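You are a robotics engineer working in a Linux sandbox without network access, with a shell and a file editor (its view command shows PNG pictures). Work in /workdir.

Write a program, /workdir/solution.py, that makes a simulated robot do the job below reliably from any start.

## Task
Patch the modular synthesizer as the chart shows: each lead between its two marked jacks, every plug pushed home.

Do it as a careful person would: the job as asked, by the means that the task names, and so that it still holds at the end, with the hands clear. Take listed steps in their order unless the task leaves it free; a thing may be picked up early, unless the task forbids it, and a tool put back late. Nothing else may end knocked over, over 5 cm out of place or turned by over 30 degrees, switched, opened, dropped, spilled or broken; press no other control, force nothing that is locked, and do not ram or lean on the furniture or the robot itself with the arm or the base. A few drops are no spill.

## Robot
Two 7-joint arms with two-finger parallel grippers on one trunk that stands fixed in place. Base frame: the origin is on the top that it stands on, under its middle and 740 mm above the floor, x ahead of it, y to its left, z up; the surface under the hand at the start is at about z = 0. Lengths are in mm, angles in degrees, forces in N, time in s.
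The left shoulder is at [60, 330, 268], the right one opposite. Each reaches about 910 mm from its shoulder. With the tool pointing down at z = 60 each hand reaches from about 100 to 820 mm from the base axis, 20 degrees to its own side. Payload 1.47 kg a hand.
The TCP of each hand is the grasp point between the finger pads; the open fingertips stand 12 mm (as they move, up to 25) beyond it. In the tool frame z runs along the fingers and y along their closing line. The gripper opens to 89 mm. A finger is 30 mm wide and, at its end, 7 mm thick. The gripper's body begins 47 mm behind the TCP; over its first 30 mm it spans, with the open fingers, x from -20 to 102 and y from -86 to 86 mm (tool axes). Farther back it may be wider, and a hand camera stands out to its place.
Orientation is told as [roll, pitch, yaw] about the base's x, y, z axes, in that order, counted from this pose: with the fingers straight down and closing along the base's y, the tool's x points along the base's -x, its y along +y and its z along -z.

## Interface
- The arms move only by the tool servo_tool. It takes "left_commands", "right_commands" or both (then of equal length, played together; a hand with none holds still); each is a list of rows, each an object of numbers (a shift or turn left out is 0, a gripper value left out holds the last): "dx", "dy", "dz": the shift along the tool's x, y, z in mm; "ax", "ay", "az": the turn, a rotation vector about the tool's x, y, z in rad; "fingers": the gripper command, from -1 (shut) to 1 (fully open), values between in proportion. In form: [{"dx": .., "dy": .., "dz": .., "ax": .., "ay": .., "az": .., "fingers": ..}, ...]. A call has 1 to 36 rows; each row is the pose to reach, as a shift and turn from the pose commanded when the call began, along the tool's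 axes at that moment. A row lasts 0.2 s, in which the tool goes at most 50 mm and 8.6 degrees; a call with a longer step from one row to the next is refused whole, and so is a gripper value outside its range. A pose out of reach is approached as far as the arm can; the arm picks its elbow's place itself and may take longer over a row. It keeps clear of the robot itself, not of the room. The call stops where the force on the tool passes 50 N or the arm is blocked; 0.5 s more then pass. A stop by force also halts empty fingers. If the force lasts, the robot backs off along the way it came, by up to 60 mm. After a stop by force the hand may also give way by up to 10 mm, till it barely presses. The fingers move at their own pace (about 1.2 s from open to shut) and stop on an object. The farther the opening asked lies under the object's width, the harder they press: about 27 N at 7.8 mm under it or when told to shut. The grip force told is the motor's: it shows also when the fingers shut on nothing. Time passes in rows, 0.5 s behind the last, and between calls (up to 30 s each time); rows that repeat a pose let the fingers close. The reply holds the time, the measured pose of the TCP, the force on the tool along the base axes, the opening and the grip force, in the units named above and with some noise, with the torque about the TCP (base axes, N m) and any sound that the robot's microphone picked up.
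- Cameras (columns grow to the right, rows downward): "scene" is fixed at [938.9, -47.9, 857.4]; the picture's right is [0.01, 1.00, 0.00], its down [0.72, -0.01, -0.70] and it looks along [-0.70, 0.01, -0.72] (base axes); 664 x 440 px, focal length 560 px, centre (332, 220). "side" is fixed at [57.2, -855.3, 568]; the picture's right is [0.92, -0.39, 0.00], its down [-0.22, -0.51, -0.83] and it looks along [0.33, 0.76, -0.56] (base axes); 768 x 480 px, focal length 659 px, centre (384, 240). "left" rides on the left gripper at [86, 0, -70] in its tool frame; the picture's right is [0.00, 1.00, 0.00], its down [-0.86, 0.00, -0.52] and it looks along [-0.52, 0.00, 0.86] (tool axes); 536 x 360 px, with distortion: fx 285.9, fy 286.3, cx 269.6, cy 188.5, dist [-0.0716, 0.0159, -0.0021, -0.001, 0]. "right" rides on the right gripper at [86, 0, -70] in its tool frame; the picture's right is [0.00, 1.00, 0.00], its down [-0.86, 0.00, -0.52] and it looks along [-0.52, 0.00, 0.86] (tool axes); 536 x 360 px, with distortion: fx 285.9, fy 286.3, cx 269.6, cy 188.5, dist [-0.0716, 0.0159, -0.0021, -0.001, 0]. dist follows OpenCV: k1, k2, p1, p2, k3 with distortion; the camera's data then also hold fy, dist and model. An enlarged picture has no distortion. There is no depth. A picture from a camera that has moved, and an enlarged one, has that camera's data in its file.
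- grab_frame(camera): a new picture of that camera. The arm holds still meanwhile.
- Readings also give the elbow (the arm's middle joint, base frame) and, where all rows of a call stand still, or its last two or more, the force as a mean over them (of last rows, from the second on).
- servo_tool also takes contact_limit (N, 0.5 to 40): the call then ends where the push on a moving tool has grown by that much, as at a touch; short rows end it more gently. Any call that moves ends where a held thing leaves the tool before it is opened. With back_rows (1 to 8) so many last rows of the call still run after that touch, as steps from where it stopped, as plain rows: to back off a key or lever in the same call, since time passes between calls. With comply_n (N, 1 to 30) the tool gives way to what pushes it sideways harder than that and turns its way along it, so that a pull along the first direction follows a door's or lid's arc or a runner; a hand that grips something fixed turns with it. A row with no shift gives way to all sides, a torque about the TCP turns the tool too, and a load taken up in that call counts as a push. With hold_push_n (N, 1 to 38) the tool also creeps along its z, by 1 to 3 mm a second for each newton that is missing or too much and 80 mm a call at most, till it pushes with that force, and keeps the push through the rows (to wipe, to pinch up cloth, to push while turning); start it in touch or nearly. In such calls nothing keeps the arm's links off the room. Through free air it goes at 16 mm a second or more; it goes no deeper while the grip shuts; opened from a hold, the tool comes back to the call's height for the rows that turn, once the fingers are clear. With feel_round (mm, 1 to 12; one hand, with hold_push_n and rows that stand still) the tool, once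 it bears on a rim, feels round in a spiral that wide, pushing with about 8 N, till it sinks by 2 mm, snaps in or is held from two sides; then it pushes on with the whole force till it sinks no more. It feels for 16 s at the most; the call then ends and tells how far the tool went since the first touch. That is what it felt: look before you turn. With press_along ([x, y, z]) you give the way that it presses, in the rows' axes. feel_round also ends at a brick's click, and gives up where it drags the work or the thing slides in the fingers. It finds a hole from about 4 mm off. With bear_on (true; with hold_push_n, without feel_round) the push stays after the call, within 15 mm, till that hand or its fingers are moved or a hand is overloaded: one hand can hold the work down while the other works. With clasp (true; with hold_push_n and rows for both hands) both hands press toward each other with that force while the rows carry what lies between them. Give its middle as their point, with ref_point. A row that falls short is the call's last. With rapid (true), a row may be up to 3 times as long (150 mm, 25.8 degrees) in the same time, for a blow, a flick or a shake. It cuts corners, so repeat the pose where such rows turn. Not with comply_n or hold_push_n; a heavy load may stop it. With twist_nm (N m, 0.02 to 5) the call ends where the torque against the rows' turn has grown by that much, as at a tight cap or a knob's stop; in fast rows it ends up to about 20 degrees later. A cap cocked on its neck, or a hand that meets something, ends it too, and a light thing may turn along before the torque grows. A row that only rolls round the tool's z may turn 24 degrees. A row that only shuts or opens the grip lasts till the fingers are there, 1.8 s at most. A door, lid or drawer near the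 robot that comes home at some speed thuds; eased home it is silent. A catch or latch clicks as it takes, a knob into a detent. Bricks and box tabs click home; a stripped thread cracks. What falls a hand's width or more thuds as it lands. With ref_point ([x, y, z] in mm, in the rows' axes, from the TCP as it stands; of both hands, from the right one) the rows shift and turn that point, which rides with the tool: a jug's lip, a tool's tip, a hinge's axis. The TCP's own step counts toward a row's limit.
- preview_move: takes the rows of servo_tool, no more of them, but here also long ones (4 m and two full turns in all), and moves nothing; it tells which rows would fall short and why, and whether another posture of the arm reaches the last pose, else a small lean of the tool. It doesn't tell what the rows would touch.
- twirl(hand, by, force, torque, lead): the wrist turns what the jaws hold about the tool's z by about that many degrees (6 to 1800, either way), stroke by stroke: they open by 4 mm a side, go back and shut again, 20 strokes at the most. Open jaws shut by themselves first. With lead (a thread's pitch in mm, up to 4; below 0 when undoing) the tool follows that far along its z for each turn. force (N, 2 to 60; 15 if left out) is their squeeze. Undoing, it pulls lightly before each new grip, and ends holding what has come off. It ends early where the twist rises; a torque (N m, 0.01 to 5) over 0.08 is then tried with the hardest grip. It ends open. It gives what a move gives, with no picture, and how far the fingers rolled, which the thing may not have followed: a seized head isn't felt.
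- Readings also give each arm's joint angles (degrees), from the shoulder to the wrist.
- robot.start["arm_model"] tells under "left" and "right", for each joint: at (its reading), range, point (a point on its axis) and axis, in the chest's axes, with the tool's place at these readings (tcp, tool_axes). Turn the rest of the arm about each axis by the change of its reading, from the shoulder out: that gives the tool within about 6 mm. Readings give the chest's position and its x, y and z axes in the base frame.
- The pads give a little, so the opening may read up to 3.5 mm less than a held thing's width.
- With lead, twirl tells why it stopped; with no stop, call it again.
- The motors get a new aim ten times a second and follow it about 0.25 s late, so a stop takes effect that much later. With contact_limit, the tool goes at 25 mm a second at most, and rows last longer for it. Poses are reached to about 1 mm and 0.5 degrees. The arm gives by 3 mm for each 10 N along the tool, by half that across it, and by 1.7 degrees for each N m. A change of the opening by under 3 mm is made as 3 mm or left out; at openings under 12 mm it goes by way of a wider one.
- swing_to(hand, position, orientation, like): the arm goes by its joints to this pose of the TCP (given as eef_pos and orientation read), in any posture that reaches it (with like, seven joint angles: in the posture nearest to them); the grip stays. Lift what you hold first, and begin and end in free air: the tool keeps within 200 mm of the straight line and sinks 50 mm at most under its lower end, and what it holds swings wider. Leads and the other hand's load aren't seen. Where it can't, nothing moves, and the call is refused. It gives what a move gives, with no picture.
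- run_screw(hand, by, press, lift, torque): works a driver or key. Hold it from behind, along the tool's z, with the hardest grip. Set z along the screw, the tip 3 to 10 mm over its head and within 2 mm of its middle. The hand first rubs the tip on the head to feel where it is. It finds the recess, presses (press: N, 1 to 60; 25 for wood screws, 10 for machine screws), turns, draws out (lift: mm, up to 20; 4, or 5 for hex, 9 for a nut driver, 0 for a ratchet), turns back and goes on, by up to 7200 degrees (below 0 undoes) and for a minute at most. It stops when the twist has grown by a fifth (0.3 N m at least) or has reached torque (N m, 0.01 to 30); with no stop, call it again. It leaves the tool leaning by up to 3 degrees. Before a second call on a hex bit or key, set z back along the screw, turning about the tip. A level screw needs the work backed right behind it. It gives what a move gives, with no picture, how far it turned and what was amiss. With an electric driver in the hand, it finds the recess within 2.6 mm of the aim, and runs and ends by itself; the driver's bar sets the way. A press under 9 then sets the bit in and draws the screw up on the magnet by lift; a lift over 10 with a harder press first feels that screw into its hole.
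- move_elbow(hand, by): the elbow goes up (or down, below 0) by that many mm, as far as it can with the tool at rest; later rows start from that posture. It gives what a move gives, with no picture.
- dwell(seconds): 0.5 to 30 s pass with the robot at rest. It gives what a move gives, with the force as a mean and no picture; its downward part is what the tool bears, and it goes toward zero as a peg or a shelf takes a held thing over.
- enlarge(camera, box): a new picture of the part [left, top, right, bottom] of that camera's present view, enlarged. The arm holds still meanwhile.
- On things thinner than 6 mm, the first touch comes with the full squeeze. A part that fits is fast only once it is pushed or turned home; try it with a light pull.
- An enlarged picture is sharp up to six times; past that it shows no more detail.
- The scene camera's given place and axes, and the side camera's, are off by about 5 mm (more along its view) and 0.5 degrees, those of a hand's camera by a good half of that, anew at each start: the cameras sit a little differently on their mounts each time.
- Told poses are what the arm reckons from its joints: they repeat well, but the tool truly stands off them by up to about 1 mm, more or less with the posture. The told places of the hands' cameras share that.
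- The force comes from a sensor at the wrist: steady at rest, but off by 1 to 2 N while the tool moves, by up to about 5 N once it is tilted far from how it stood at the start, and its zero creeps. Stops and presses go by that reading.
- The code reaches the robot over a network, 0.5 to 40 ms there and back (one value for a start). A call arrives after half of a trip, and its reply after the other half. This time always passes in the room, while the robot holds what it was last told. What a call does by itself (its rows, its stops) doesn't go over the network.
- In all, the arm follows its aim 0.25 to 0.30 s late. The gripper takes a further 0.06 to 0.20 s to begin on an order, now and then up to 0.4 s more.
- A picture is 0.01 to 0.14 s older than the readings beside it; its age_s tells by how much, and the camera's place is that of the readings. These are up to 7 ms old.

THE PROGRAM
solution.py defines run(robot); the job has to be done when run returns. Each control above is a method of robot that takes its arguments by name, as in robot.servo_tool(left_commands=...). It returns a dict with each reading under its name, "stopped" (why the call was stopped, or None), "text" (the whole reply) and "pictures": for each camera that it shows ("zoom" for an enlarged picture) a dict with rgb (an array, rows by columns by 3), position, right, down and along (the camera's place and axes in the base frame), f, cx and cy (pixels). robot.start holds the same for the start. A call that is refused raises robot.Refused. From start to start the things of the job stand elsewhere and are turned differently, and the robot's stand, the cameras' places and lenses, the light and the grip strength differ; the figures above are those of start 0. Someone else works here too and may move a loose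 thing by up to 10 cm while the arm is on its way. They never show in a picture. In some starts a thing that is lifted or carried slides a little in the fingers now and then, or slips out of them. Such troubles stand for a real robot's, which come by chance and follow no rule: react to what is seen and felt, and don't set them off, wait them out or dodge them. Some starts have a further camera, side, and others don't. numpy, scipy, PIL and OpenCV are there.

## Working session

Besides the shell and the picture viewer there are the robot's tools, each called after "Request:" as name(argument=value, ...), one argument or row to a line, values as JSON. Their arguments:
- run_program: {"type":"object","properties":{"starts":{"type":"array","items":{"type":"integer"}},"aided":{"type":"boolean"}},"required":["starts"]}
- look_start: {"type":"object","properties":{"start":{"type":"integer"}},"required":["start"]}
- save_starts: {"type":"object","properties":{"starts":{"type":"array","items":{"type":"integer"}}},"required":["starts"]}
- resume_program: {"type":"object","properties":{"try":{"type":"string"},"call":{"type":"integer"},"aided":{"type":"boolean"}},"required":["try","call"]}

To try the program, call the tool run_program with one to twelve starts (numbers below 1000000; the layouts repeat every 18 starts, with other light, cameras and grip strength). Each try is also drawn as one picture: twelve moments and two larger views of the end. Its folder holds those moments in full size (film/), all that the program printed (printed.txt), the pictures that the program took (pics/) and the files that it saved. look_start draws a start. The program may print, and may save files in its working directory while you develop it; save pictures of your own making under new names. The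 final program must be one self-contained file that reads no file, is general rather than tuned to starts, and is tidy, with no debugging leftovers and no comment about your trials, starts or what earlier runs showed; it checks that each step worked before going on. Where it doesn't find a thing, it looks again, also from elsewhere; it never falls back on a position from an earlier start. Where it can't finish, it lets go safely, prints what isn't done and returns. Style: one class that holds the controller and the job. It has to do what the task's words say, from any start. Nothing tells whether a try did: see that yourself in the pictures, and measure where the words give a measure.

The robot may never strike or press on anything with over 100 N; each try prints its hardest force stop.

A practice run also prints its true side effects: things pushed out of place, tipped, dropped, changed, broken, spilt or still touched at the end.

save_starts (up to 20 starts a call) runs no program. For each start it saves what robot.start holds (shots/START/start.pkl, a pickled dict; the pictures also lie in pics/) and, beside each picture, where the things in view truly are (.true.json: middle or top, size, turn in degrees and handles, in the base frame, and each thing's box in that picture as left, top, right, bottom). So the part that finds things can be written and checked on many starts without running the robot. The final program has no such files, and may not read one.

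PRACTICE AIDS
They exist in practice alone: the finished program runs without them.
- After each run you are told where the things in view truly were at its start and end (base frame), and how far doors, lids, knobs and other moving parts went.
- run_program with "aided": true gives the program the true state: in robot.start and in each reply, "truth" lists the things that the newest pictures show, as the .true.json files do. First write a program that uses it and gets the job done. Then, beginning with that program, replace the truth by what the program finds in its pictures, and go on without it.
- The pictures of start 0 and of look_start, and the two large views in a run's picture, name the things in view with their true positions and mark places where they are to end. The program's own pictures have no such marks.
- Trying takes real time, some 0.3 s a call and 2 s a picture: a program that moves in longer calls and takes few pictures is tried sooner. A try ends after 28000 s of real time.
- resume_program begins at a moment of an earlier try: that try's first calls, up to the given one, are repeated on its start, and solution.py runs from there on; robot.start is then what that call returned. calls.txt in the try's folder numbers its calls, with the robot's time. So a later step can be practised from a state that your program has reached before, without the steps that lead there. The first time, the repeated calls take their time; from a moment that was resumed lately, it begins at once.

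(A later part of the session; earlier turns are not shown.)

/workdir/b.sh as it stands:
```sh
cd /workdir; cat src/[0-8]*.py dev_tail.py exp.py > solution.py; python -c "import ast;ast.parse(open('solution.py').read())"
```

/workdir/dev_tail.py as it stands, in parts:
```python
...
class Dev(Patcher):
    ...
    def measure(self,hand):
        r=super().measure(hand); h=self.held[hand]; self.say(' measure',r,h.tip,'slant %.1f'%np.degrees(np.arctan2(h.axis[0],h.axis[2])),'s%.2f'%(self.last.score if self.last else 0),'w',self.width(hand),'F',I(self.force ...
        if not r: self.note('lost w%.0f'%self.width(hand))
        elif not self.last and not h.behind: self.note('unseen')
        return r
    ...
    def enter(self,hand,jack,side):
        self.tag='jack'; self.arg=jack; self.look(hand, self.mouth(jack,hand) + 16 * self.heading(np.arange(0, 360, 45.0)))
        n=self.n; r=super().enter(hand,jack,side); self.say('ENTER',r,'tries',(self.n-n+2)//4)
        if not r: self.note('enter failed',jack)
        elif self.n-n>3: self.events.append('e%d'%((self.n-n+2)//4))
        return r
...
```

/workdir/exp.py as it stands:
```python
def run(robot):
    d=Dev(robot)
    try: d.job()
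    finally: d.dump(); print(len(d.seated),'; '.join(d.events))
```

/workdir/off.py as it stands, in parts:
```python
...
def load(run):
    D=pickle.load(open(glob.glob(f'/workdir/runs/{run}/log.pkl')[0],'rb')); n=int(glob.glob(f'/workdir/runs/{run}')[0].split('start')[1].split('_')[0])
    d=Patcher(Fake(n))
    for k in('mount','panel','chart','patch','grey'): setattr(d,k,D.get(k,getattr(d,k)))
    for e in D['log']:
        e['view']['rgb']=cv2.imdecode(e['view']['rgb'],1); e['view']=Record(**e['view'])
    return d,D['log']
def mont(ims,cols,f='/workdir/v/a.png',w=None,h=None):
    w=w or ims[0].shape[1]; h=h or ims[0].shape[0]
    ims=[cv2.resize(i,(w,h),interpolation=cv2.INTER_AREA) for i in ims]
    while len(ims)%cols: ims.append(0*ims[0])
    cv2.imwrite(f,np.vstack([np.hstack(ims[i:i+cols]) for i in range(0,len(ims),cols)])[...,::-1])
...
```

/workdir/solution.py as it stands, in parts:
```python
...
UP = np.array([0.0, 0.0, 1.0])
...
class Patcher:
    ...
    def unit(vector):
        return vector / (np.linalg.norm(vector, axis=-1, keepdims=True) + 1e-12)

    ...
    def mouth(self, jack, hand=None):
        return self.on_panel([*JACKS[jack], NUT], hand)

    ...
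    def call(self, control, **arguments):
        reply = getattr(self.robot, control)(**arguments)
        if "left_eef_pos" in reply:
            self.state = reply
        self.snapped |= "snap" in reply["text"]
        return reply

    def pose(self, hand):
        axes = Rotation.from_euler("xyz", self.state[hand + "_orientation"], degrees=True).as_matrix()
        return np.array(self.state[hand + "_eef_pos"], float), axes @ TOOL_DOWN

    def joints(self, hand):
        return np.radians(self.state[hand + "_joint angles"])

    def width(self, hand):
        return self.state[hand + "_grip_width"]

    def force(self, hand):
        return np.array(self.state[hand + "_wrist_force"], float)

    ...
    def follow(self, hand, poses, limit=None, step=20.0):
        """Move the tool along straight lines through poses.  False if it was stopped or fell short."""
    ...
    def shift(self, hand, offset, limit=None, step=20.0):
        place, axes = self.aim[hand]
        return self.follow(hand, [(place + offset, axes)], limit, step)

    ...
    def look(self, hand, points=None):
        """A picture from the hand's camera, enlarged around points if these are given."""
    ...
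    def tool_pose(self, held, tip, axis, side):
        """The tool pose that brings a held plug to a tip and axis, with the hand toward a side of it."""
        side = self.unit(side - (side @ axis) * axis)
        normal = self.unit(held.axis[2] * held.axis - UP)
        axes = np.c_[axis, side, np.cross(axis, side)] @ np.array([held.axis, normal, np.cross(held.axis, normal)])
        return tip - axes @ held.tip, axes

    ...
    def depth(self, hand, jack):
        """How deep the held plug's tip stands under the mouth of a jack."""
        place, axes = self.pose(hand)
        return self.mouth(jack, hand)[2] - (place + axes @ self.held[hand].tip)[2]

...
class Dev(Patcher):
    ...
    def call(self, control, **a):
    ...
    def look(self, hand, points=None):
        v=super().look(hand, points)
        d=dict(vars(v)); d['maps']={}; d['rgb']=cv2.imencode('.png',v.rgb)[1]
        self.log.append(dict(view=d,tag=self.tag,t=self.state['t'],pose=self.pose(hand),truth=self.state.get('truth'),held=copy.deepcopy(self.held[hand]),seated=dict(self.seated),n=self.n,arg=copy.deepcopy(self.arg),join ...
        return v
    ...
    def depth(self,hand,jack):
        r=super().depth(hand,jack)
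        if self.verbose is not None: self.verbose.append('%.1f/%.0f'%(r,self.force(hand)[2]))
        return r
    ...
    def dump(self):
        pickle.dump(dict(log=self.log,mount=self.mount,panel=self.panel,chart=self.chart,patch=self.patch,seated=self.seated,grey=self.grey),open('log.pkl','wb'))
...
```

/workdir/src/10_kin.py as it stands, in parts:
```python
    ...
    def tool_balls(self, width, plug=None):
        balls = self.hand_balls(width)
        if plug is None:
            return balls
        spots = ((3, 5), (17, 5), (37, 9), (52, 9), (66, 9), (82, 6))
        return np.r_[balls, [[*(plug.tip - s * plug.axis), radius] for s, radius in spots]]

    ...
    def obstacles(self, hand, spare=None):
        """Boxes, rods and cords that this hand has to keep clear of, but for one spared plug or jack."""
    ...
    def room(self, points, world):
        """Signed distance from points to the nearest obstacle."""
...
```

```bash
cd /workdir; cat > mkres.py <<'E'
"""python3 mkres.py body.py RUN:picture:time ... -> exp.py that resumes with the state logged at that picture"""
import sys,pickle,base64,glob,numpy as np
from types import SimpleNamespace
S={}
for a in sys.argv[2:]:
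    run,i,t=a.split(':'); D=pickle.load(open(f'runs/{run}/log.pkl','rb')); e=D['log'][int(i)]
    n=int(run.split('start')[1].split('_')[0]); st=pickle.load(open(f'shots/{n%18}/start.pkl','rb'))
    pics={h:{k:(v if k!='rgb' else None) for k,v in st['pictures'][h].items()} for h in('left','right')}
    S[float(t)]=dict(start={k:v for k,v in st.items() if k not in('pictures','truth')},pics=pics,hand=e['view']['hand'],held=e['held'],seated=e['seated'],arg=e['arg'],**{k:D[k] for k in('mount','panel','chart','patch','grey')})
b=base64.b64encode(pickle.dumps(S)).decode()
open('exp.py','w').write(f'''
import base64
STATES=pickle.loads(base64.b64decode("{b}"))
class Wrap:
    def __init__(s,robot,S):
        s.r=robot; s.start=dict(S['start']); s.start.update({{k:v for k,v in robot.start.items() if k!='pictures'}})
        s.start['pictures']={{h:dict(p,rgb=np.zeros((360,536,3),np.uint8)) for h,p in S['pics'].items()}}
        s.start['arm_model']=S['start']['arm_model']
    def __getattr__(s,k): return getattr(s.r,k)
def run(robot):
    t=robot.start['t']; S=STATES[min(STATES,key=lambda k:abs(k-t))]
    d=Dev(Wrap(robot,S))
    for k in('mount','panel','chart','patch','grey','seated'): setattr(d,k,S[k])
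    d.held[S['hand']]=S['held']
    try: body(d,S['hand'],S)
    finally: d.dump(); print('; '.join(d.events))
'''+open(sys.argv[1]).read())
E
cat > body1.py <<'E'
def body(d,hand,S):
    held=d.held[hand]
    def pic(tag):
        place,axes=d.pose(hand); d.tag=tag
        d.look(hand,place+axes@(held.tip-25*held.axis)+38*np.r_[np.eye(3),-np.eye(3)])
    if d.state['t']>690:
        jack='FILTER OUT'; held.tip=held.tip+19*held.axis; pic('before')
        d.call('enlarge',camera='scene',box=[270,150,400,240])
        for k in range(8):
            print(d.depth(hand,jack),d.force(hand),d.state[hand+'_torque'],d.width(hand),np.degrees(d.joints(hand)))
            d.aim[hand]=d.pose(hand); d.shift(hand,-(3 if k==0 else 1)*UP,step=3)
            if d.force(hand)[2]>42: break
        pic('after'); return
    jack=S['arg']; place,axes=d.pose(hand); side=d.unit(-axes[:,2]*[1,1,0]); mouth=d.mouth(jack,hand)
    def go(out,up,**k):
        r=d.follow(hand,[d.tool_pose(held,mouth+out*side+up*UP,-UP,side)],limit=6); 
        if not r: print('stopped',out,up,d.force(hand))
    go(0,6); pic('low')
    go(-25,6); pic('out'); go(0,6); pic('back')
    go(0,110); pic('high'); go(-25,110); go(-25,6); pic('out2'); go(0,6); pic('back2')
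E
python3 mkres.py body1.py 014_start3:23:83 014_start0:70:295.9 014_start1:106:444.7 014_start2:142:660.5 014_start7:66:301.6 014_start2:142:691.6; sh b.sh; python3 -c "import ast;ast.parse(open('solution.py').read())"; wc -c solution.py
```

```text
131032 solution.py
```

Request:
resume_program(
  try="014_start3",
  call=65,
  aided=true,
)

```text
start 3: the program ran to its end; ended at 101 s after 13 calls; force stops 0; side effects: mod blue a is still touched; picture: runs/015_start3/film.png
truly, at the start (base frame, mm): red patch lead middle [468.0, 237.0, 4.0]; red patch plug middle [327.0, 218.0, 8.0], turned -73.0 degrees; red patch plug middle [342.0, 172.0, 8.0], turned -73.0 degrees; blue patch lead middle [382.0, 246.0, 10.0]; blue patch plug middle [264.0, 321.0, 8.0], turned -113.0 degrees; blue patch plug middle [245.0, 277.0, 8.0], turned -113.0 degrees; yellow patch lead middle [410.0, -491.0, 4.0]; yellow patch plug middle [278.0, -439.0, 8.0], turned -101.0 degrees; yellow patch plug middle [268.0, -486.0, 8.0], turned -101.0 degrees; green patch lead middle [335.0, -380.0, 4.0]; green patch plug middle [198.0, -347.0, 8.0], turned -93.0 degrees; green patch plug middle [195.0, -395.0, 8.0], turned -93.0 degrees; modular rate knob middle [412.0, 78.0, 62.0], turned to 135.0 degrees (shut 0.0, open 270.0); modular pitch knob middle [412.0, 14.0, 62.0], turned to 135.0 degrees (shut 0.0, open 270.0); modular volume knob middle [412.0, -238.0, 62.0], turned to 135.0 degrees (shut 0.0, open 270.0); modular decay knob middle [412.0, -154.0, 62.0], turned to 135.0 degrees (shut 0.0, open 270.0)
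truly, at the end (base frame, mm): red patch lead middle [468.0, 234.0, 4.0]; red patch plug middle [327.0, 218.0, 8.0], turned -73.0 degrees; red patch plug middle [341.0, 172.0, 8.0], turned -77.0 degrees; blue patch lead middle [257.0, 103.0, 66.0]; blue patch plug middle [337.0, 78.0, 96.0], turned -2.0 degrees; blue patch plug middle [210.0, 271.0, 8.0], turned -171.0 degrees; yellow patch lead middle [410.0, -491.0, 4.0]; yellow patch plug middle [278.0, -439.0, 8.0], turned -101.0 degrees; yellow patch plug middle [268.0, -486.0, 8.0], turned -101.0 degrees; green patch lead middle [335.0, -380.0, 4.0]; green patch plug middle [198.0, -347.0, 8.0], turned -93.0 degrees; green patch plug middle [195.0, -395.0, 8.0], turned -93.0 degrees; modular rate knob middle [412.0, 78.0, 62.0], turned to 135.0 degrees (shut 0.0, open 270.0); modular pitch knob middle [412.0, 14.0, 62.0], turned to 135.0 degrees (shut 0.0, open 270.0); modular tone knob middle [412.0, -70.0, 62.0], turned to 135.0 degrees (shut 0.0, open 270.0); modular decay knob middle [412.0, -154.0, 62.0], turned to 135.0 degrees (shut 0.0, open 270.0)
truly, parts that move: modular rate knob turns from 0 (shut) to 270 (open) degrees: 135 at the start, 135 to 135 on the way, 135 at the end; modular pitch knob turns from 0 (shut) to 270 (open) degrees: 135 at the start, 135 to 135 on the way, 135 at the end; modular volume knob turns from 0 (shut) to 270 (open) degrees: 135 at the start, 135 to 135 on the way, 135 at the end; modular decay knob turns from 0 (shut) to 270 (open) degrees: 135 at the start, 135 to 135 on the way, 135 at the end; modular tone knob turns from 0 (shut) to 270 (open) degrees: 135 at the start, 135 to 135 on the way, 135 at the end
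```

Request:
resume_program(
  try="014_start0",
  call=245,
  aided=true,
)

```text
start 0: the program ran to its end; ended at 314 s after 13 calls; force stops 0; side effects: mod red a is still touched; mod blue is still touched; picture: runs/016_start0/film.png
truly, at the start (base frame, mm): red patch lead middle [240.0, 235.0, 4.0]; red patch plug middle [104.0, 198.0, 8.0], turned -65.0 degrees; red patch plug middle [124.0, 154.0, 8.0], turned -65.0 degrees; blue patch lead middle [389.0, 327.0, 4.0]; blue patch plug middle [266.0, 396.0, 8.0], turned -110.0 degrees; blue patch plug middle [250.0, 351.0, 8.0], turned -110.0 degrees; yellow patch lead middle [447.0, -439.0, 4.0]; yellow patch plug middle [320.0, -377.0, 8.0], turned -106.0 degrees; yellow patch plug middle [307.0, -423.0, 8.0], turned -106.0 degrees; green patch lead middle [305.0, -319.0, 4.0]; green patch plug middle [170.0, -276.0, 8.0], turned -98.0 degrees; green patch plug middle [163.0, -324.0, 8.0], turned -98.0 degrees; modular rate knob middle [362.0, 128.0, 62.0], turned to 135.0 degrees (shut 0.0, open 270.0); modular pitch knob middle [362.0, 64.0, 62.0], turned to 135.0 degrees (shut 0.0, open 270.0); modular volume knob middle [362.0, -188.0, 62.0], turned to 135.0 degrees (shut 0.0, open 270.0); modular tone knob middle [362.0, -20.0, 62.0], turned to 135.0 degrees (shut 0.0, open 270.0)
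truly, at the end (base frame, mm): red patch lead middle [238.0, 92.0, 161.0]; red patch plug middle [243.0, 6.0, 96.0], turned -164.0 degrees; red patch plug middle [288.0, 64.0, 60.0], turned 101.0 degrees; blue patch lead middle [242.0, 43.0, 96.0]; blue patch plug middle [288.0, -20.0, 60.0], turned -122.0 degrees; blue patch plug middle [288.0, 128.0, 60.0], turned -4.0 degrees; yellow patch lead middle [447.0, -439.0, 4.0]; yellow patch plug middle [320.0, -377.0, 8.0], turned -106.0 degrees; yellow patch plug middle [307.0, -423.0, 8.0], turned -106.0 degrees; green patch lead middle [305.0, -319.0, 4.0]; green patch plug middle [170.0, -276.0, 8.0], turned -98.0 degrees; green patch plug middle [163.0, -324.0, 8.0], turned -98.0 degrees; modular tone knob middle [362.0, -20.0, 62.0], turned to 135.0 degrees (shut 0.0, open 270.0); modular pitch knob middle [362.0, 64.0, 62.0], turned to 135.0 degrees (shut 0.0, open 270.0); modular rate knob middle [362.0, 128.0, 62.0], turned to 135.0 degrees (shut 0.0, open 270.0); modular decay knob middle [362.0, -104.0, 62.0], turned to 135.0 degrees (shut 0.0, open 270.0)
truly, parts that move: modular rate knob turns from 0 (shut) to 270 (open) degrees: 135 at the start, 135 to 135 on the way, 135 at the end; modular pitch knob turns from 0 (shut) to 270 (open) degrees: 135 at the start, 135 to 135 on the way, 135 at the end; modular volume knob turns from 0 (shut) to 270 (open) degrees: 135 at the start, 135 to 135 on the way, 135 at the end; modular tone knob turns from 0 (shut) to 270 (open) degrees: 135 at the start, 135 to 135 on the way, 135 at the end; modular decay knob turns from 0 (shut) to 270 (open) degrees: 135 at the start, 135 to 135 on the way, 135 at the end
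```

Request:
resume_program(
  try="014_start1",
  call=376,
  aided=true,
)

```text
start 1: the program ran to its end; ended at 463 s after 13 calls; force stops 0; side effects: mod yellow b is still touched; picture: runs/017_start1/film.png
truly, at the start (base frame, mm): red patch lead middle [298.0, 259.0, 4.0]; red patch plug middle [161.0, 283.0, 8.0], turned -94.0 degrees; red patch plug middle [157.0, 235.0, 8.0], turned -94.0 degrees; blue patch lead middle [514.0, 434.0, 4.0]; blue patch plug middle [375.0, 409.0, 8.0], turned -70.0 degrees; blue patch plug middle [391.0, 364.0, 8.0], turned -70.0 degrees; yellow patch lead middle [304.0, -383.0, 4.0]; yellow patch plug middle [179.0, -317.0, 8.0], turned -108.0 degrees; yellow patch plug middle [164.0, -363.0, 8.0], turned -108.0 degrees; green patch lead middle [276.0, -226.0, 4.0]; green patch plug middle [137.0, -197.0, 8.0], turned -75.0 degrees; green patch plug middle [149.0, -243.0, 8.0], turned -75.0 degrees; modular rate knob middle [412.0, 178.0, 62.0], turned to 135.0 degrees (shut 0.0, open 270.0); modular pitch knob middle [412.0, 114.0, 62.0], turned to 135.0 degrees (shut 0.0, open 270.0); modular tone knob middle [412.0, 30.0, 62.0], turned to 135.0 degrees (shut 0.0, open 270.0); modular volume knob middle [412.0, -138.0, 62.0], turned to 135.0 degrees (shut 0.0, open 270.0)
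truly, at the end (base frame, mm): red patch lead middle [401.0, 183.0, 128.0]; red patch plug middle [338.0, 114.0, 60.0], turned 78.0 degrees; red patch plug middle [310.0, 257.0, 14.0], turned 49.0 degrees; blue patch lead middle [329.0, 137.0, 174.0]; blue patch plug middle [338.0, 30.0, 60.0], turned -51.0 degrees; blue patch plug middle [338.0, 178.0, 60.0], turned -7.0 degrees; yellow patch lead middle [295.0, -28.0, 107.0]; yellow patch plug middle [293.0, -112.0, 60.0], turned -145.0 degrees; yellow patch plug middle [292.0, 3.0, 96.0], turned -97.0 degrees; green patch lead middle [340.0, -94.0, 190.0]; green patch plug middle [338.0, -138.0, 60.0], turned -122.0 degrees; green patch plug middle [338.0, -54.0, 60.0], turned -80.0 degrees; modular tone knob middle [412.0, 30.0, 62.0], turned to 135.0 degrees (shut 0.0, open 270.0); modular decay knob middle [412.0, -54.0, 62.0], turned to 135.0 degrees (shut 0.0, open 270.0); modular pitch knob middle [412.0, 114.0, 62.0], turned to 135.0 degrees (shut 0.0, open 270.0); modular rate knob middle [412.0, 178.0, 62.0], turned to 135.0 degrees (shut 0.0, open 270.0)
truly, parts that move: modular rate knob turns from 0 (shut) to 270 (open) degrees: 135 at the start, 135 to 135 on the way, 135 at the end; modular pitch knob turns from 0 (shut) to 270 (open) degrees: 135 at the start, 135 to 135 on the way, 135 at the end; modular tone knob turns from 0 (shut) to 270 (open) degrees: 135 at the start, 135 to 135 on the way, 135 at the end; modular volume knob turns from 0 (shut) to 270 (open) degrees: 135 at the start, 135 to 135 on the way, 135 at the end; modular decay knob turns from 0 (shut) to 270 (open) degrees: 135 at the start, 135 to 135 on the way, 135 at the end
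```

Request:
resume_program(
  try="014_start7",
  call=243,
  aided=true,
)

```text
start 7: the program ran to its end; ended at 319 s after 13 calls; force stops 0; side effects: mod red b is still touched; mod red is still touched; mod blue is still touched; picture: runs/018_start7/film.png
truly, at the start (base frame, mm): red patch lead middle [353.0, 279.0, 4.0]; red patch plug middle [213.0, 257.0, 8.0], turned -71.0 degrees; red patch plug middle [229.0, 212.0, 8.0], turned -71.0 degrees; blue patch lead middle [413.0, 410.0, 4.0]; blue patch plug middle [283.0, 354.0, 8.0], turned -57.0 degrees; blue patch plug middle [310.0, 314.0, 8.0], turned -57.0 degrees; yellow patch lead middle [314.0, -332.0, 7.0]; yellow patch plug middle [173.0, -331.0, 8.0], turned -76.0 degrees; yellow patch plug middle [185.0, -378.0, 8.0], turned -76.0 degrees; green patch lead middle [446.0, -367.0, 4.0]; green patch plug middle [317.0, -308.0, 8.0], turned -105.0 degrees; green patch plug middle [305.0, -354.0, 8.0], turned -105.0 degrees; modular rate knob middle [412.0, 128.0, 62.0], turned to 135.0 degrees (shut 0.0, open 270.0); modular pitch knob middle [412.0, 64.0, 62.0], turned to 135.0 degrees (shut 0.0, open 270.0); modular volume knob middle [412.0, -188.0, 62.0], turned to 135.0 degrees (shut 0.0, open 270.0); modular tone knob middle [412.0, -20.0, 62.0], turned to 135.0 degrees (shut 0.0, open 270.0)
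truly, at the end (base frame, mm): red patch lead middle [291.0, -7.0, 107.0]; red patch plug middle [338.0, 64.0, 60.0], turned 61.0 degrees; red patch plug middle [294.0, 5.0, 97.0], turned 130.0 degrees; blue patch lead middle [296.0, 43.0, 92.0]; blue patch plug middle [338.0, -20.0, 60.0], turned 59.0 degrees; blue patch plug middle [338.0, 128.0, 60.0], turned -24.0 degrees; yellow patch lead middle [314.0, -332.0, 7.0]; yellow patch plug middle [173.0, -331.0, 8.0], turned -76.0 degrees; yellow patch plug middle [185.0, -378.0, 8.0], turned -76.0 degrees; green patch lead middle [446.0, -367.0, 4.0]; green patch plug middle [317.0, -308.0, 8.0], turned -105.0 degrees; green patch plug middle [305.0, -354.0, 8.0], turned -105.0 degrees; modular tone knob middle [412.0, -20.0, 62.0], turned to 135.0 degrees (shut 0.0, open 270.0); modular pitch knob middle [412.0, 64.0, 62.0], turned to 135.0 degrees (shut 0.0, open 270.0); modular decay knob middle [412.0, -104.0, 62.0], turned to 135.0 degrees (shut 0.0, open 270.0); modular rate knob middle [412.0, 128.0, 62.0], turned to 135.0 degrees (shut 0.0, open 270.0)
truly, parts that move: modular rate knob turns from 0 (shut) to 270 (open) degrees: 135 at the start, 135 to 135 on the way, 135 at the end; modular pitch knob turns from 0 (shut) to 270 (open) degrees: 135 at the start, 135 to 135 on the way, 135 at the end; modular volume knob turns from 0 (shut) to 270 (open) degrees: 135 at the start, 135 to 135 on the way, 135 at the end; modular tone knob turns from 0 (shut) to 270 (open) degrees: 135 at the start, 135 to 135 on the way, 135 at the end; modular decay knob turns from 0 (shut) to 270 (open) degrees: 135 at the start, 135 to 135 on the way, 135 at the end
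```

Request:
resume_program(
  try="014_start2",
  call=563,
  aided=true,
)

```text
start 2: the program ran to its end; ended at 698 s after 11 calls; force stops 0; side effects: mod red is still touched; picture: runs/019_start2/film.png
truly, at the start (base frame, mm): red patch lead middle [472.0, 256.0, 4.0]; red patch plug middle [332.0, 272.0, 8.0], turned -87.0 degrees; red patch plug middle [335.0, 224.0, 8.0], turned -87.0 degrees; blue patch lead middle [327.0, 300.0, 4.0]; blue patch plug middle [196.0, 317.0, 8.0], turned -101.0 degrees; blue patch plug middle [187.0, 270.0, 8.0], turned -101.0 degrees; yellow patch lead middle [307.0, -380.0, 4.0]; yellow patch plug middle [164.0, -385.0, 8.0], turned -73.0 degrees; yellow patch plug middle [179.0, -431.0, 8.0], turned -73.0 degrees; green patch lead middle [492.0, -332.0, 4.0]; green patch plug middle [357.0, -290.0, 8.0], turned -97.0 degrees; green patch plug middle [351.0, -338.0, 8.0], turned -97.0 degrees; modular volume knob middle [412.0, -188.0, 62.0], turned to 135.0 degrees (shut 0.0, open 270.0); modular pitch knob middle [412.0, 64.0, 62.0], turned to 135.0 degrees (shut 0.0, open 270.0); modular rate knob middle [412.0, 128.0, 62.0], turned to 135.0 degrees (shut 0.0, open 270.0); modular decay knob middle [412.0, -104.0, 62.0], turned to 135.0 degrees (shut 0.0, open 270.0)
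truly, at the end (base frame, mm): red patch lead middle [304.0, -17.0, 91.0]; red patch plug middle [338.0, 64.0, 60.0], turned -30.0 degrees; red patch plug middle [293.0, 6.0, 60.0], turned 165.0 degrees; blue patch lead middle [366.0, 18.0, 96.0]; blue patch plug middle [338.0, -20.0, 60.0], turned 35.0 degrees; blue patch plug middle [338.0, 128.0, 60.0], turned -72.0 degrees; yellow patch lead middle [290.0, -458.0, 4.0]; yellow patch plug middle [173.0, -386.0, 8.0], turned -106.0 degrees; yellow patch plug middle [154.0, -419.0, 8.0], turned -109.0 degrees; green patch lead middle [438.0, -166.0, 93.0]; green patch plug middle [452.0, -14.0, 8.0], turned 167.0 degrees; green patch plug middle [338.0, -188.0, 60.0], turned -136.0 degrees; modular decay knob middle [412.0, -104.0, 62.0], turned to 135.0 degrees (shut 0.0, open 270.0); modular tone knob middle [412.0, -20.0, 62.0], turned to 135.0 degrees (shut 0.0, open 270.0); modular volume knob middle [412.0, -188.0, 62.0], turned to 135.0 degrees (shut 0.0, open 270.0); modular pitch knob middle [412.0, 64.0, 62.0], turned to 135.0 degrees (shut 0.0, open 270.0)
truly, parts that move: modular volume knob turns from 0 (shut) to 270 (open) degrees: 135 at the start, 135 to 135 on the way, 135 at the end; modular pitch knob turns from 0 (shut) to 270 (open) degrees: 135 at the start, 135 to 135 on the way, 135 at the end; modular rate knob turns from 0 (shut) to 270 (open) degrees: 135 at the start, 135 to 135 on the way, 135 at the end; modular decay knob turns from 0 (shut) to 270 (open) degrees: 135 at the start, 135 to 135 on the way, 135 at the end; modular tone knob turns from 0 (shut) to 270 (open) degrees: 135 at the start, 135 to 135 on the way, 135 at the end
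45.350936710073924 [ 0.4 -1.1 -0.4] [0.14, -0.01, 0.1] 9.5 [  47.9  -19.2    4.2  166.7 -138.6   15.6  -28.5]
48.80843009506219 [ 0.7 -1.  -0.4] [0.14, 0.0, 0.12] 9.5 [  48.4  -18.3    4.   166.6 -139.4   16.5  -27.3]
49.80843009506219 [ 0.7 -1.2 -0.2] [0.15, 0.01, 0.13] 9.5 [  48.6  -18.1    4.   166.6 -139.7   16.8  -27. ]
50.9084300950622 [ 0.6 -0.9 -0.3] [0.12, -0.01, 0.1] 9.5 [  48.7  -17.8    3.9  166.6 -139.9   17.   -26.7]
51.7084300950622 [ 0.5 -1.  -0.3] [0.13, 0.0, 0.1] 9.5 [  48.9  -17.6    3.9  166.6 -140.1   17.2  -26.4]
52.7084300950622 [ 0.3 -1.1 -0.4] [0.15, -0.03, 0.1] 9.5 [  49.   -17.3    3.8  166.6 -140.4   17.4  -26.1]
53.80843009506219 [ 0.5 -1.2 -0.4] [0.16, -0.02, 0.12] 9.5 [  49.1  -17.1    3.8  166.6 -140.6   17.7  -25.8]
54.60843009506219 [ 0.6 -0.8 -0.3] [0.11, 0.0, 0.09] 9.5 [  49.3  -16.8    3.8  166.6 -140.8   17.9  -25.4]
```

```bash
cd /workdir; ls runs | tail -6
```

```text
014_start7
015_start3
016_start0
017_start1
018_start7
019_start2
```

```bash
cd /workdir; cat > q4.py <<'E'
from off import *
ims=[]
for run in sys.argv[1:]:
    d,L=load(run)
    for e in L:
        im=e['view'].rgb[::-1,::-1][:,88:448].copy(); cv2.putText(im,f'{run[-7:]} {e["tag"]}',(5,25),0,0.9,(255,255,255),2); ims.append(im)
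mont(ims,6,w=270,h=270)
E
python3 q4.py 015_start3 016_start0 017_start1 018_start7; cat runs/01[5-8]*/printed.txt
```

```text
(no output)
```

View /workdir/v/a.png

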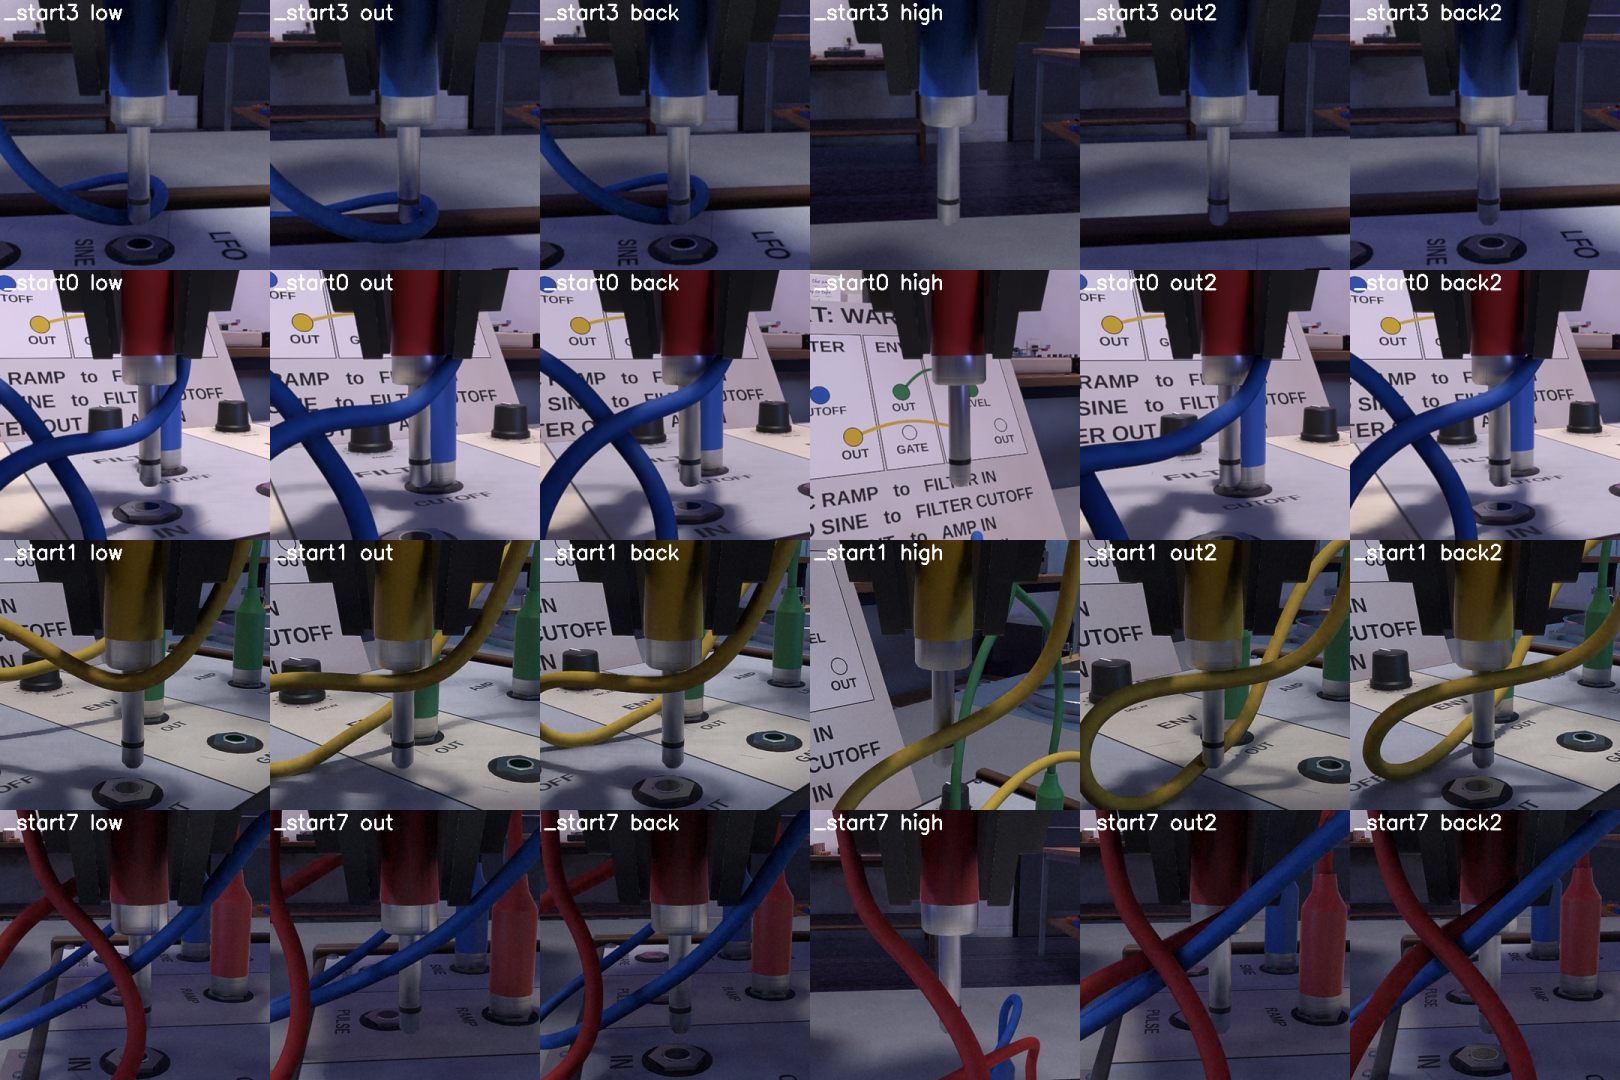

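```bash
cd /workdir; cat > body2.py <<'E'
def body(d,hand,S):
    held=d.held[hand]
    def pic(tag):
        place,axes=d.pose(hand); d.tag=tag
        d.look(hand,place+axes@(held.tip-25*held.axis)+38*np.r_[np.eye(3),-np.eye(3)])
    jack=S['arg']; place,axes=d.pose(hand); side=d.unit(-axes[:,2]*[1,1,0]); mouth=d.mouth(jack,hand)
    world=d.obstacles(hand); balls=d.tool_balls(16,held)
    def pose(out,up): return d.tool_pose(held,mouth+out*side+up*UP,-UP,side)
    def free(out):
        for o in np.arange(0,out,5*np.sign(out))+5*np.sign(out):
            p,a=pose(o,5)
            if (d.room(p+balls[:,:3]@a.T,world)-balls[:,3]).min()<-1: return o-5*np.sign(out)
        return out
    def go(out,up,**k):
        r=d.follow(hand,[pose(out,up)],limit=6)
        if not r: print('stopped',out,up,d.force(hand))
    zero=d.force(hand)
    for name,path in (('A',[(0,5)]),('B',[(0,5),(free(30),5),(0,5)]),('C',[(0,110),(free(50),110),(free(50),5),(free(-20),5),(0,5)]),('D',[(0,110),(free(-60),110),(free(-60),5),(free(25),5),(0,5)])):
        for w in path: go(*w)
        pic(name); out=[name,str([int(w[0]) for w in path])]
        if d.enter(hand,jack,side):
            for k in range(14):
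                load,depth=d.force(hand)-zero,d.depth(hand,jack); out.append('%.1f/%.0f'%(depth,load[2]))
                if depth>27 or load[2]>26: break
                d.shift(hand,0.12*load*[1,1,0]-(np.clip(13-depth,0,8)+2.2)*UP,step=3)
            pic(name+' in'); out.append('pull')
            for k in range(14):
                d.shift(hand,5*UP,step=3); load,depth=d.force(hand)-zero,d.depth(hand,jack); out.append('%.0f/%.0f'%(depth,load[2]))
                if depth<-4: break
            t=held.tip; d.measure(hand); out.append('slid %s'%(held.tip-t))
        else: pic('none')
        print(*out)
E
python3 mkres.py body2.py 014_start3:23:83 014_start0:70:295.9 014_start1:106:444.7 014_start7:66:301.6; sed -i "s/^        self.tag='jack'; self.arg=jack; self.look.*/        self.arg=jack/" dev_tail.py; sh b.sh
```

```text
(no output)
```

Request:
resume_program(
  try="014_start0",
  call=245,
  aided=true,
)

```text
start 0: the program ran to its end; ended at 406 s after 100 calls; force stops 0; side effects: none; picture: runs/020_start0/film.png
truly, at the start (base frame, mm): red patch lead middle [240.0, 235.0, 4.0]; red patch plug middle [104.0, 198.0, 8.0], turned -65.0 degrees; red patch plug middle [124.0, 154.0, 8.0], turned -65.0 degrees; blue patch lead middle [389.0, 327.0, 4.0]; blue patch plug middle [266.0, 396.0, 8.0], turned -110.0 degrees; blue patch plug middle [250.0, 351.0, 8.0], turned -110.0 degrees; yellow patch lead middle [447.0, -439.0, 4.0]; yellow patch plug middle [320.0, -377.0, 8.0], turned -106.0 degrees; yellow patch plug middle [307.0, -423.0, 8.0], turned -106.0 degrees; green patch lead middle [305.0, -319.0, 4.0]; green patch plug middle [170.0, -276.0, 8.0], turned -98.0 degrees; green patch plug middle [163.0, -324.0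, 8.0], turned -98.0 degrees; modular rate knob middle [362.0, 128.0, 62.0], turned to 135.0 degrees (shut 0.0, open 270.0); modular pitch knob middle [362.0, 64.0, 62.0], turned to 135.0 degrees (shut 0.0, open 270.0); modular volume knob middle [362.0, -188.0, 62.0], turned to 135.0 degrees (shut 0.0, open 270.0); modular tone knob middle [362.0, -20.0, 62.0], turned to 135.0 degrees (shut 0.0, open 270.0)
truly, at the end (base frame, mm): red patch lead middle [255.0, 191.0, 83.0]; red patch plug middle [233.0, 327.0, 8.0], turned 127.0 degrees; red patch plug middle [288.0, 64.0, 60.0], turned 101.0 degrees; blue patch lead middle [240.0, 48.0, 97.0]; blue patch plug middle [288.0, -20.0, 60.0], turned -122.0 degrees; blue patch plug middle [288.0, 128.0, 60.0], turned -4.0 degrees; yellow patch lead middle [447.0, -439.0, 4.0]; yellow patch plug middle [320.0, -377.0, 8.0], turned -106.0 degrees; yellow patch plug middle [307.0, -423.0, 8.0], turned -106.0 degrees; green patch lead middle [305.0, -319.0, 4.0]; green patch plug middle [170.0, -276.0, 8.0], turned -98.0 degrees; green patch plug middle [163.0, -324.0, 8.0], turned -98.0 degrees; modular tone knob middle [362.0, -20.0, 62.0], turned to 135.0 degrees (shut 0.0, open 270.0); modular pitch knob middle [362.0, 64.0, 62.0], turned to 135.0 degrees (shut 0.0, open 270.0); modular rate knob middle [362.0, 128.0, 62.0], turned to 135.0 degrees (shut 0.0, open 270.0); modular decay knob middle [362.0, -104.0, 62.0], turned to 135.0 degrees (shut 0.0, open 270.0)
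truly, parts that move: modular rate knob turns from 0 (shut) to 270 (open) degrees: 135 at the start, 135 to 135 on the way, 135 at the end; modular pitch knob turns from 0 (shut) to 270 (open) degrees: 135 at the start, 135 to 135 on the way, 135 at the end; modular volume knob turns from 0 (shut) to 270 (open) degrees: 135 at the start, 135 to 135 on the way, 135 at the end; modular tone knob turns from 0 (shut) to 270 (open) degrees: 135 at the start, 135 to 135 on the way, 135 at the end; modular decay knob turns from 0 (shut) to 270 (open) degrees: 135 at the start, 135 to 135 on the way, 135 at the end
A [0] 8.0/0 14.2/6 15.6/6 17.1/10 17.8/11 18.9/15 19.1/17 20.0/21 23.7/16 25.0/17 26.1/21 26.8/25 27.1/30 pull 27/17 27/2 26/-6 25/-19 23/-26 18/-22 17/-33 -1/-1 -5/0 slid [ 3.  -1.3  5.4]
B [0, 30, 0] 8.4/-0 11.7/8 16.0/6 16.8/10 17.2/14 18.2/17 18.7/20 19.6/22 23.4/16 25.2/16 28.0/16 pull 28/2 28/-10 28/-19 24/-23 20/-22 18/-28 6/-10 4/-17 0/-19 -14/-0 slid [0. 0. 0.]
stopped -20 5 [ 0.1  1.  -1.2]
C [0, 50, 50, -20, 0] 8.2/-0 14.9/0 17.6/0 19.5/0 21.8/1 23.7/1 25.6/1 28.2/1 pull 24/1 19/0 13/0 9/-0 4/-0 -1/-0 -7/0 slid [0. 0. 0.]
D [0, -30, -30, 25, 0] 7.7/0 15.6/0 17.7/0 19.6/0 21.6/1 24.4/1 26.2/1 28.3/1 pull 24/1 19/-0 14/0 9/0 3/-0 -1/-0 -6/-0 slid [0. 0. 0.]
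lost w4@54; lost w0@77; lost w0@100
```

Request:
resume_program(
  try="014_start1",
  call=376,
  aided=true,
)

```text
start 1: the program ran to its end; ended at 560 s after 110 calls; force stops 0; side effects: mod yellow b is still touched; mod yellow is still touched; picture: runs/021_start1/film.png
truly, at the start (base frame, mm): red patch lead middle [298.0, 259.0, 4.0]; red patch plug middle [161.0, 283.0, 8.0], turned -94.0 degrees; red patch plug middle [157.0, 235.0, 8.0], turned -94.0 degrees; blue patch lead middle [514.0, 434.0, 4.0]; blue patch plug middle [375.0, 409.0, 8.0], turned -70.0 degrees; blue patch plug middle [391.0, 364.0, 8.0], turned -70.0 degrees; yellow patch lead middle [304.0, -383.0, 4.0]; yellow patch plug middle [179.0, -317.0, 8.0], turned -108.0 degrees; yellow patch plug middle [164.0, -363.0, 8.0], turned -108.0 degrees; green patch lead middle [276.0, -226.0, 4.0]; green patch plug middle [137.0, -197.0, 8.0], turned -75.0 degrees; green patch plug middle [149.0, -243.0, 8.0], turned -75.0 degrees; modular rate knob middle [412.0, 178.0, 62.0], turned to 135.0 degrees (shut 0.0, open 270.0); modular pitch knob middle [412.0, 114.0, 62.0], turned to 135.0 degrees (shut 0.0, open 270.0); modular tone knob middle [412.0, 30.0, 62.0], turned to 135.0 degrees (shut 0.0, open 270.0); modular volume knob middle [412.0, -138.0, 62.0], turned to 135.0 degrees (shut 0.0, open 270.0)
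truly, at the end (base frame, mm): red patch lead middle [401.0, 183.0, 128.0]; red patch plug middle [338.0, 114.0, 60.0], turned 78.0 degrees; red patch plug middle [310.0, 257.0, 14.0], turned 49.0 degrees; blue patch lead middle [329.0, 137.0, 174.0]; blue patch plug middle [338.0, 30.0, 60.0], turned -52.0 degrees; blue patch plug middle [338.0, 178.0, 60.0], turned -6.0 degrees; yellow patch lead middle [305.0, -22.0, 113.0]; yellow patch plug middle [293.0, -112.0, 60.0], turned -144.0 degrees; yellow patch plug middle [293.0, 4.0, 97.0], turned -90.0 degrees; green patch lead middle [341.0, -94.0, 190.0]; green patch plug middle [338.0, -138.0, 60.0], turned -122.0 degrees; green patch plug middle [338.0, -54.0, 60.0], turned -81.0 degrees; modular tone knob middle [412.0, 30.0, 62.0], turned to 135.0 degrees (shut 0.0, open 270.0); modular decay knob middle [412.0, -54.0, 62.0], turned to 135.0 degrees (shut 0.0, open 270.0); modular pitch knob middle [412.0, 114.0, 62.0], turned to 135.0 degrees (shut 0.0, open 270.0); modular rate knob middle [412.0, 178.0, 62.0], turned to 135.0 degrees (shut 0.0, open 270.0)
truly, parts that move: modular rate knob turns from 0 (shut) to 270 (open) degrees: 135 at the start, 135 to 135 on the way, 135 at the end; modular pitch knob turns from 0 (shut) to 270 (open) degrees: 135 at the start, 135 to 135 on the way, 135 at the end; modular tone knob turns from 0 (shut) to 270 (open) degrees: 135 at the start, 135 to 135 on the way, 135 at the end; modular volume knob turns from 0 (shut) to 270 (open) degrees: 135 at the start, 135 to 135 on the way, 135 at the end; modular decay knob turns from 0 (shut) to 270 (open) degrees: 135 at the start, 135 to 135 on the way, 135 at the end
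A [0] 8.5/1 12.3/7 16.6/5 17.4/8 18.4/11 19.1/15 19.6/18 20.3/21 24.6/16 25.2/19 26.2/22 26.6/27 pull 27/15 27/3 26/-6 25/-17 21/-21 11/-6 3/-0 -2/-0 -7/-0 slid [2.1 1.7 1.2]
stopped 30 5 [ 0.6 -0.4 -0.3]
B [0, 30, 0] 8.2/-0 12.1/6 15.0/5 17.1/5 17.4/9 18.0/14 18.7/18 19.7/22 21.0/23 25.7/18 26.1/20 27.1/25 pull 27/12 27/-1 27/-11 24/-16 14/-4 7/-0 2/-0 -3/-1 -8/-0 slid [ 0.5  0.5 -0.8]
stopped 50 110 [ 0.3 -0.5 -0.6]
stopped 50 5 [ 0.5 -0.3 -0.6]
C [0, 50, 50, -20, 0] 8.3/1 12.4/8 16.4/5 17.5/8 17.6/13 18.6/16 19.2/20 19.4/25 25.2/16 26.9/17 27.3/22 pull 27/10 27/-3 27/-13 23/-15 11/0 7/-0 2/-0 -3/-0 -9/-0 slid [ 0.7  0.2 -1. ]
stopped 25 5 [ 0.8 -0.6 -0.6]
D [0, -55, -55, 25, 0] 8.4/0 14.0/4 16.2/4 17.7/8 17.6/11 18.3/15 19.5/19 19.8/23 25.1/15 27.0/16 pull 27/3 27/-7 26/-16 21/-17 8/-0 4/-1 -1/-0 -7/-0 slid [ 0.6 -0.2 -1.2]
```

Request:
resume_program(
  try="014_start7",
  call=243,
  aided=true,
)

```text
start 7: the program ran to its end; ended at 429 s after 115 calls; force stops 0; side effects: mod red b is still touched; mod red is still touched; picture: runs/022_start7/film.png
truly, at the start (base frame, mm): red patch lead middle [353.0, 279.0, 4.0]; red patch plug middle [213.0, 257.0, 8.0], turned -71.0 degrees; red patch plug middle [229.0, 212.0, 8.0], turned -71.0 degrees; blue patch lead middle [413.0, 410.0, 4.0]; blue patch plug middle [283.0, 354.0, 8.0], turned -57.0 degrees; blue patch plug middle [310.0, 314.0, 8.0], turned -57.0 degrees; yellow patch lead middle [314.0, -332.0, 7.0]; yellow patch plug middle [173.0, -331.0, 8.0], turned -76.0 degrees; yellow patch plug middle [185.0, -378.0, 8.0], turned -76.0 degrees; green patch lead middle [446.0, -367.0, 4.0]; green patch plug middle [317.0, -308.0, 8.0], turned -105.0 degrees; green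 patch plug middle [305.0, -354.0, 8.0], turned -105.0 degrees; modular rate knob middle [412.0, 128.0, 62.0], turned to 135.0 degrees (shut 0.0, open 270.0); modular pitch knob middle [412.0, 64.0, 62.0], turned to 135.0 degrees (shut 0.0, open 270.0); modular volume knob middle [412.0, -188.0, 62.0], turned to 135.0 degrees (shut 0.0, open 270.0); modular tone knob middle [412.0, -20.0, 62.0], turned to 135.0 degrees (shut 0.0, open 270.0)
truly, at the end (base frame, mm): red patch lead middle [300.0, -11.0, 114.0]; red patch plug middle [338.0, 64.0, 60.0], turned 59.0 degrees; red patch plug middle [291.0, 7.0, 98.0], turned 130.0 degrees; blue patch lead middle [295.0, 50.0, 88.0]; blue patch plug middle [338.0, -20.0, 60.0], turned 59.0 degrees; blue patch plug middle [338.0, 128.0, 60.0], turned -25.0 degrees; yellow patch lead middle [314.0, -332.0, 7.0]; yellow patch plug middle [173.0, -331.0, 8.0], turned -76.0 degrees; yellow patch plug middle [185.0, -378.0, 8.0], turned -76.0 degrees; green patch lead middle [446.0, -367.0, 4.0]; green patch plug middle [317.0, -308.0, 8.0], turned -105.0 degrees; green patch plug middle [305.0, -354.0, 8.0], turned -105.0 degrees; modular tone knob middle [412.0, -20.0, 62.0], turned to 135.0 degrees (shut 0.0, open 270.0); modular pitch knob middle [412.0, 64.0, 62.0], turned to 135.0 degrees (shut 0.0, open 270.0); modular decay knob middle [412.0, -104.0, 62.0], turned to 135.0 degrees (shut 0.0, open 270.0); modular rate knob middle [412.0, 128.0, 62.0], turned to 135.0 degrees (shut 0.0, open 270.0)
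truly, parts that move: modular rate knob turns from 0 (shut) to 270 (open) degrees: 135 at the start, 135 to 135 on the way, 135 at the end; modular pitch knob turns from 0 (shut) to 270 (open) degrees: 135 at the start, 135 to 135 on the way, 135 at the end; modular volume knob turns from 0 (shut) to 270 (open) degrees: 135 at the start, 135 to 135 on the way, 135 at the end; modular tone knob turns from 0 (shut) to 270 (open) degrees: 135 at the start, 135 to 135 on the way, 135 at the end; modular decay knob turns from 0 (shut) to 270 (open) degrees: 135 at the start, 135 to 135 on the way, 135 at the end
A [0] 8.3/2 12.2/8 16.7/7 17.9/8 18.6/11 19.2/14 19.5/19 20.3/22 20.8/26 pull 21/15 21/3 20/-9 15/-6 8/-1 3/0 -3/-0 -8/-0 slid [ 1.5 -0.4 -1.1]
B [0, 30, 0] 8.8/1 12.3/8 15.0/9 17.0/8 18.2/10 18.3/18 18.3/23 20.1/23 20.6/26 25.0/20 26.1/22 26.9/26 27.3/30 pull 27/19 28/6 27/-6 27/-16 26/-26 13/-9 6/-1 0/-0 -4/-0 slid [ 2.6 -0.4 -1.5]
C [0, 50, 50, -20, 0] 9.1/0 12.2/8 15.2/7 16.7/8 17.0/13 17.1/19 17.1/25 19.7/23 20.3/26 pull 20/14 20/2 20/-9 13/-6 6/-2 2/-0 -4/-0 -8/-0 slid [ 0.5  0.5 -0.6]
D [0, -60, -60, 25, 0] 10.3/0 11.8/6 13.2/12 16.9/8 18.1/12 18.1/16 18.1/21 20.6/22 20.9/24 24.2/21 26.9/20 27.4/23 pull 27/12 27/3 27/-11 25/-21 22/-23 8/-2 2/0 -2/-1 -8/-1 slid [ 1.3 -0.6 -0.9]
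e3
```

```bash
cd /workdir; cat > q4.py <<'E'
from off import *
ims=[]
for run in sys.argv[2:]:
    d,L=load(run)
    for e in L:
        if e['tag']=='inspect': continue
        im=e['view'].rgb[::-1,::-1][:,88:448].copy(); cv2.putText(im,f'{run[-7:]} {e["tag"]}',(5,25),0,0.9,(255,255,255),2); ims.append(im)
mont(ims,int(sys.argv[1]),w=230,h=230)
E
python3 q4.py 8 020_start0 021_start1 022_start7
```

```text
(no output)
```

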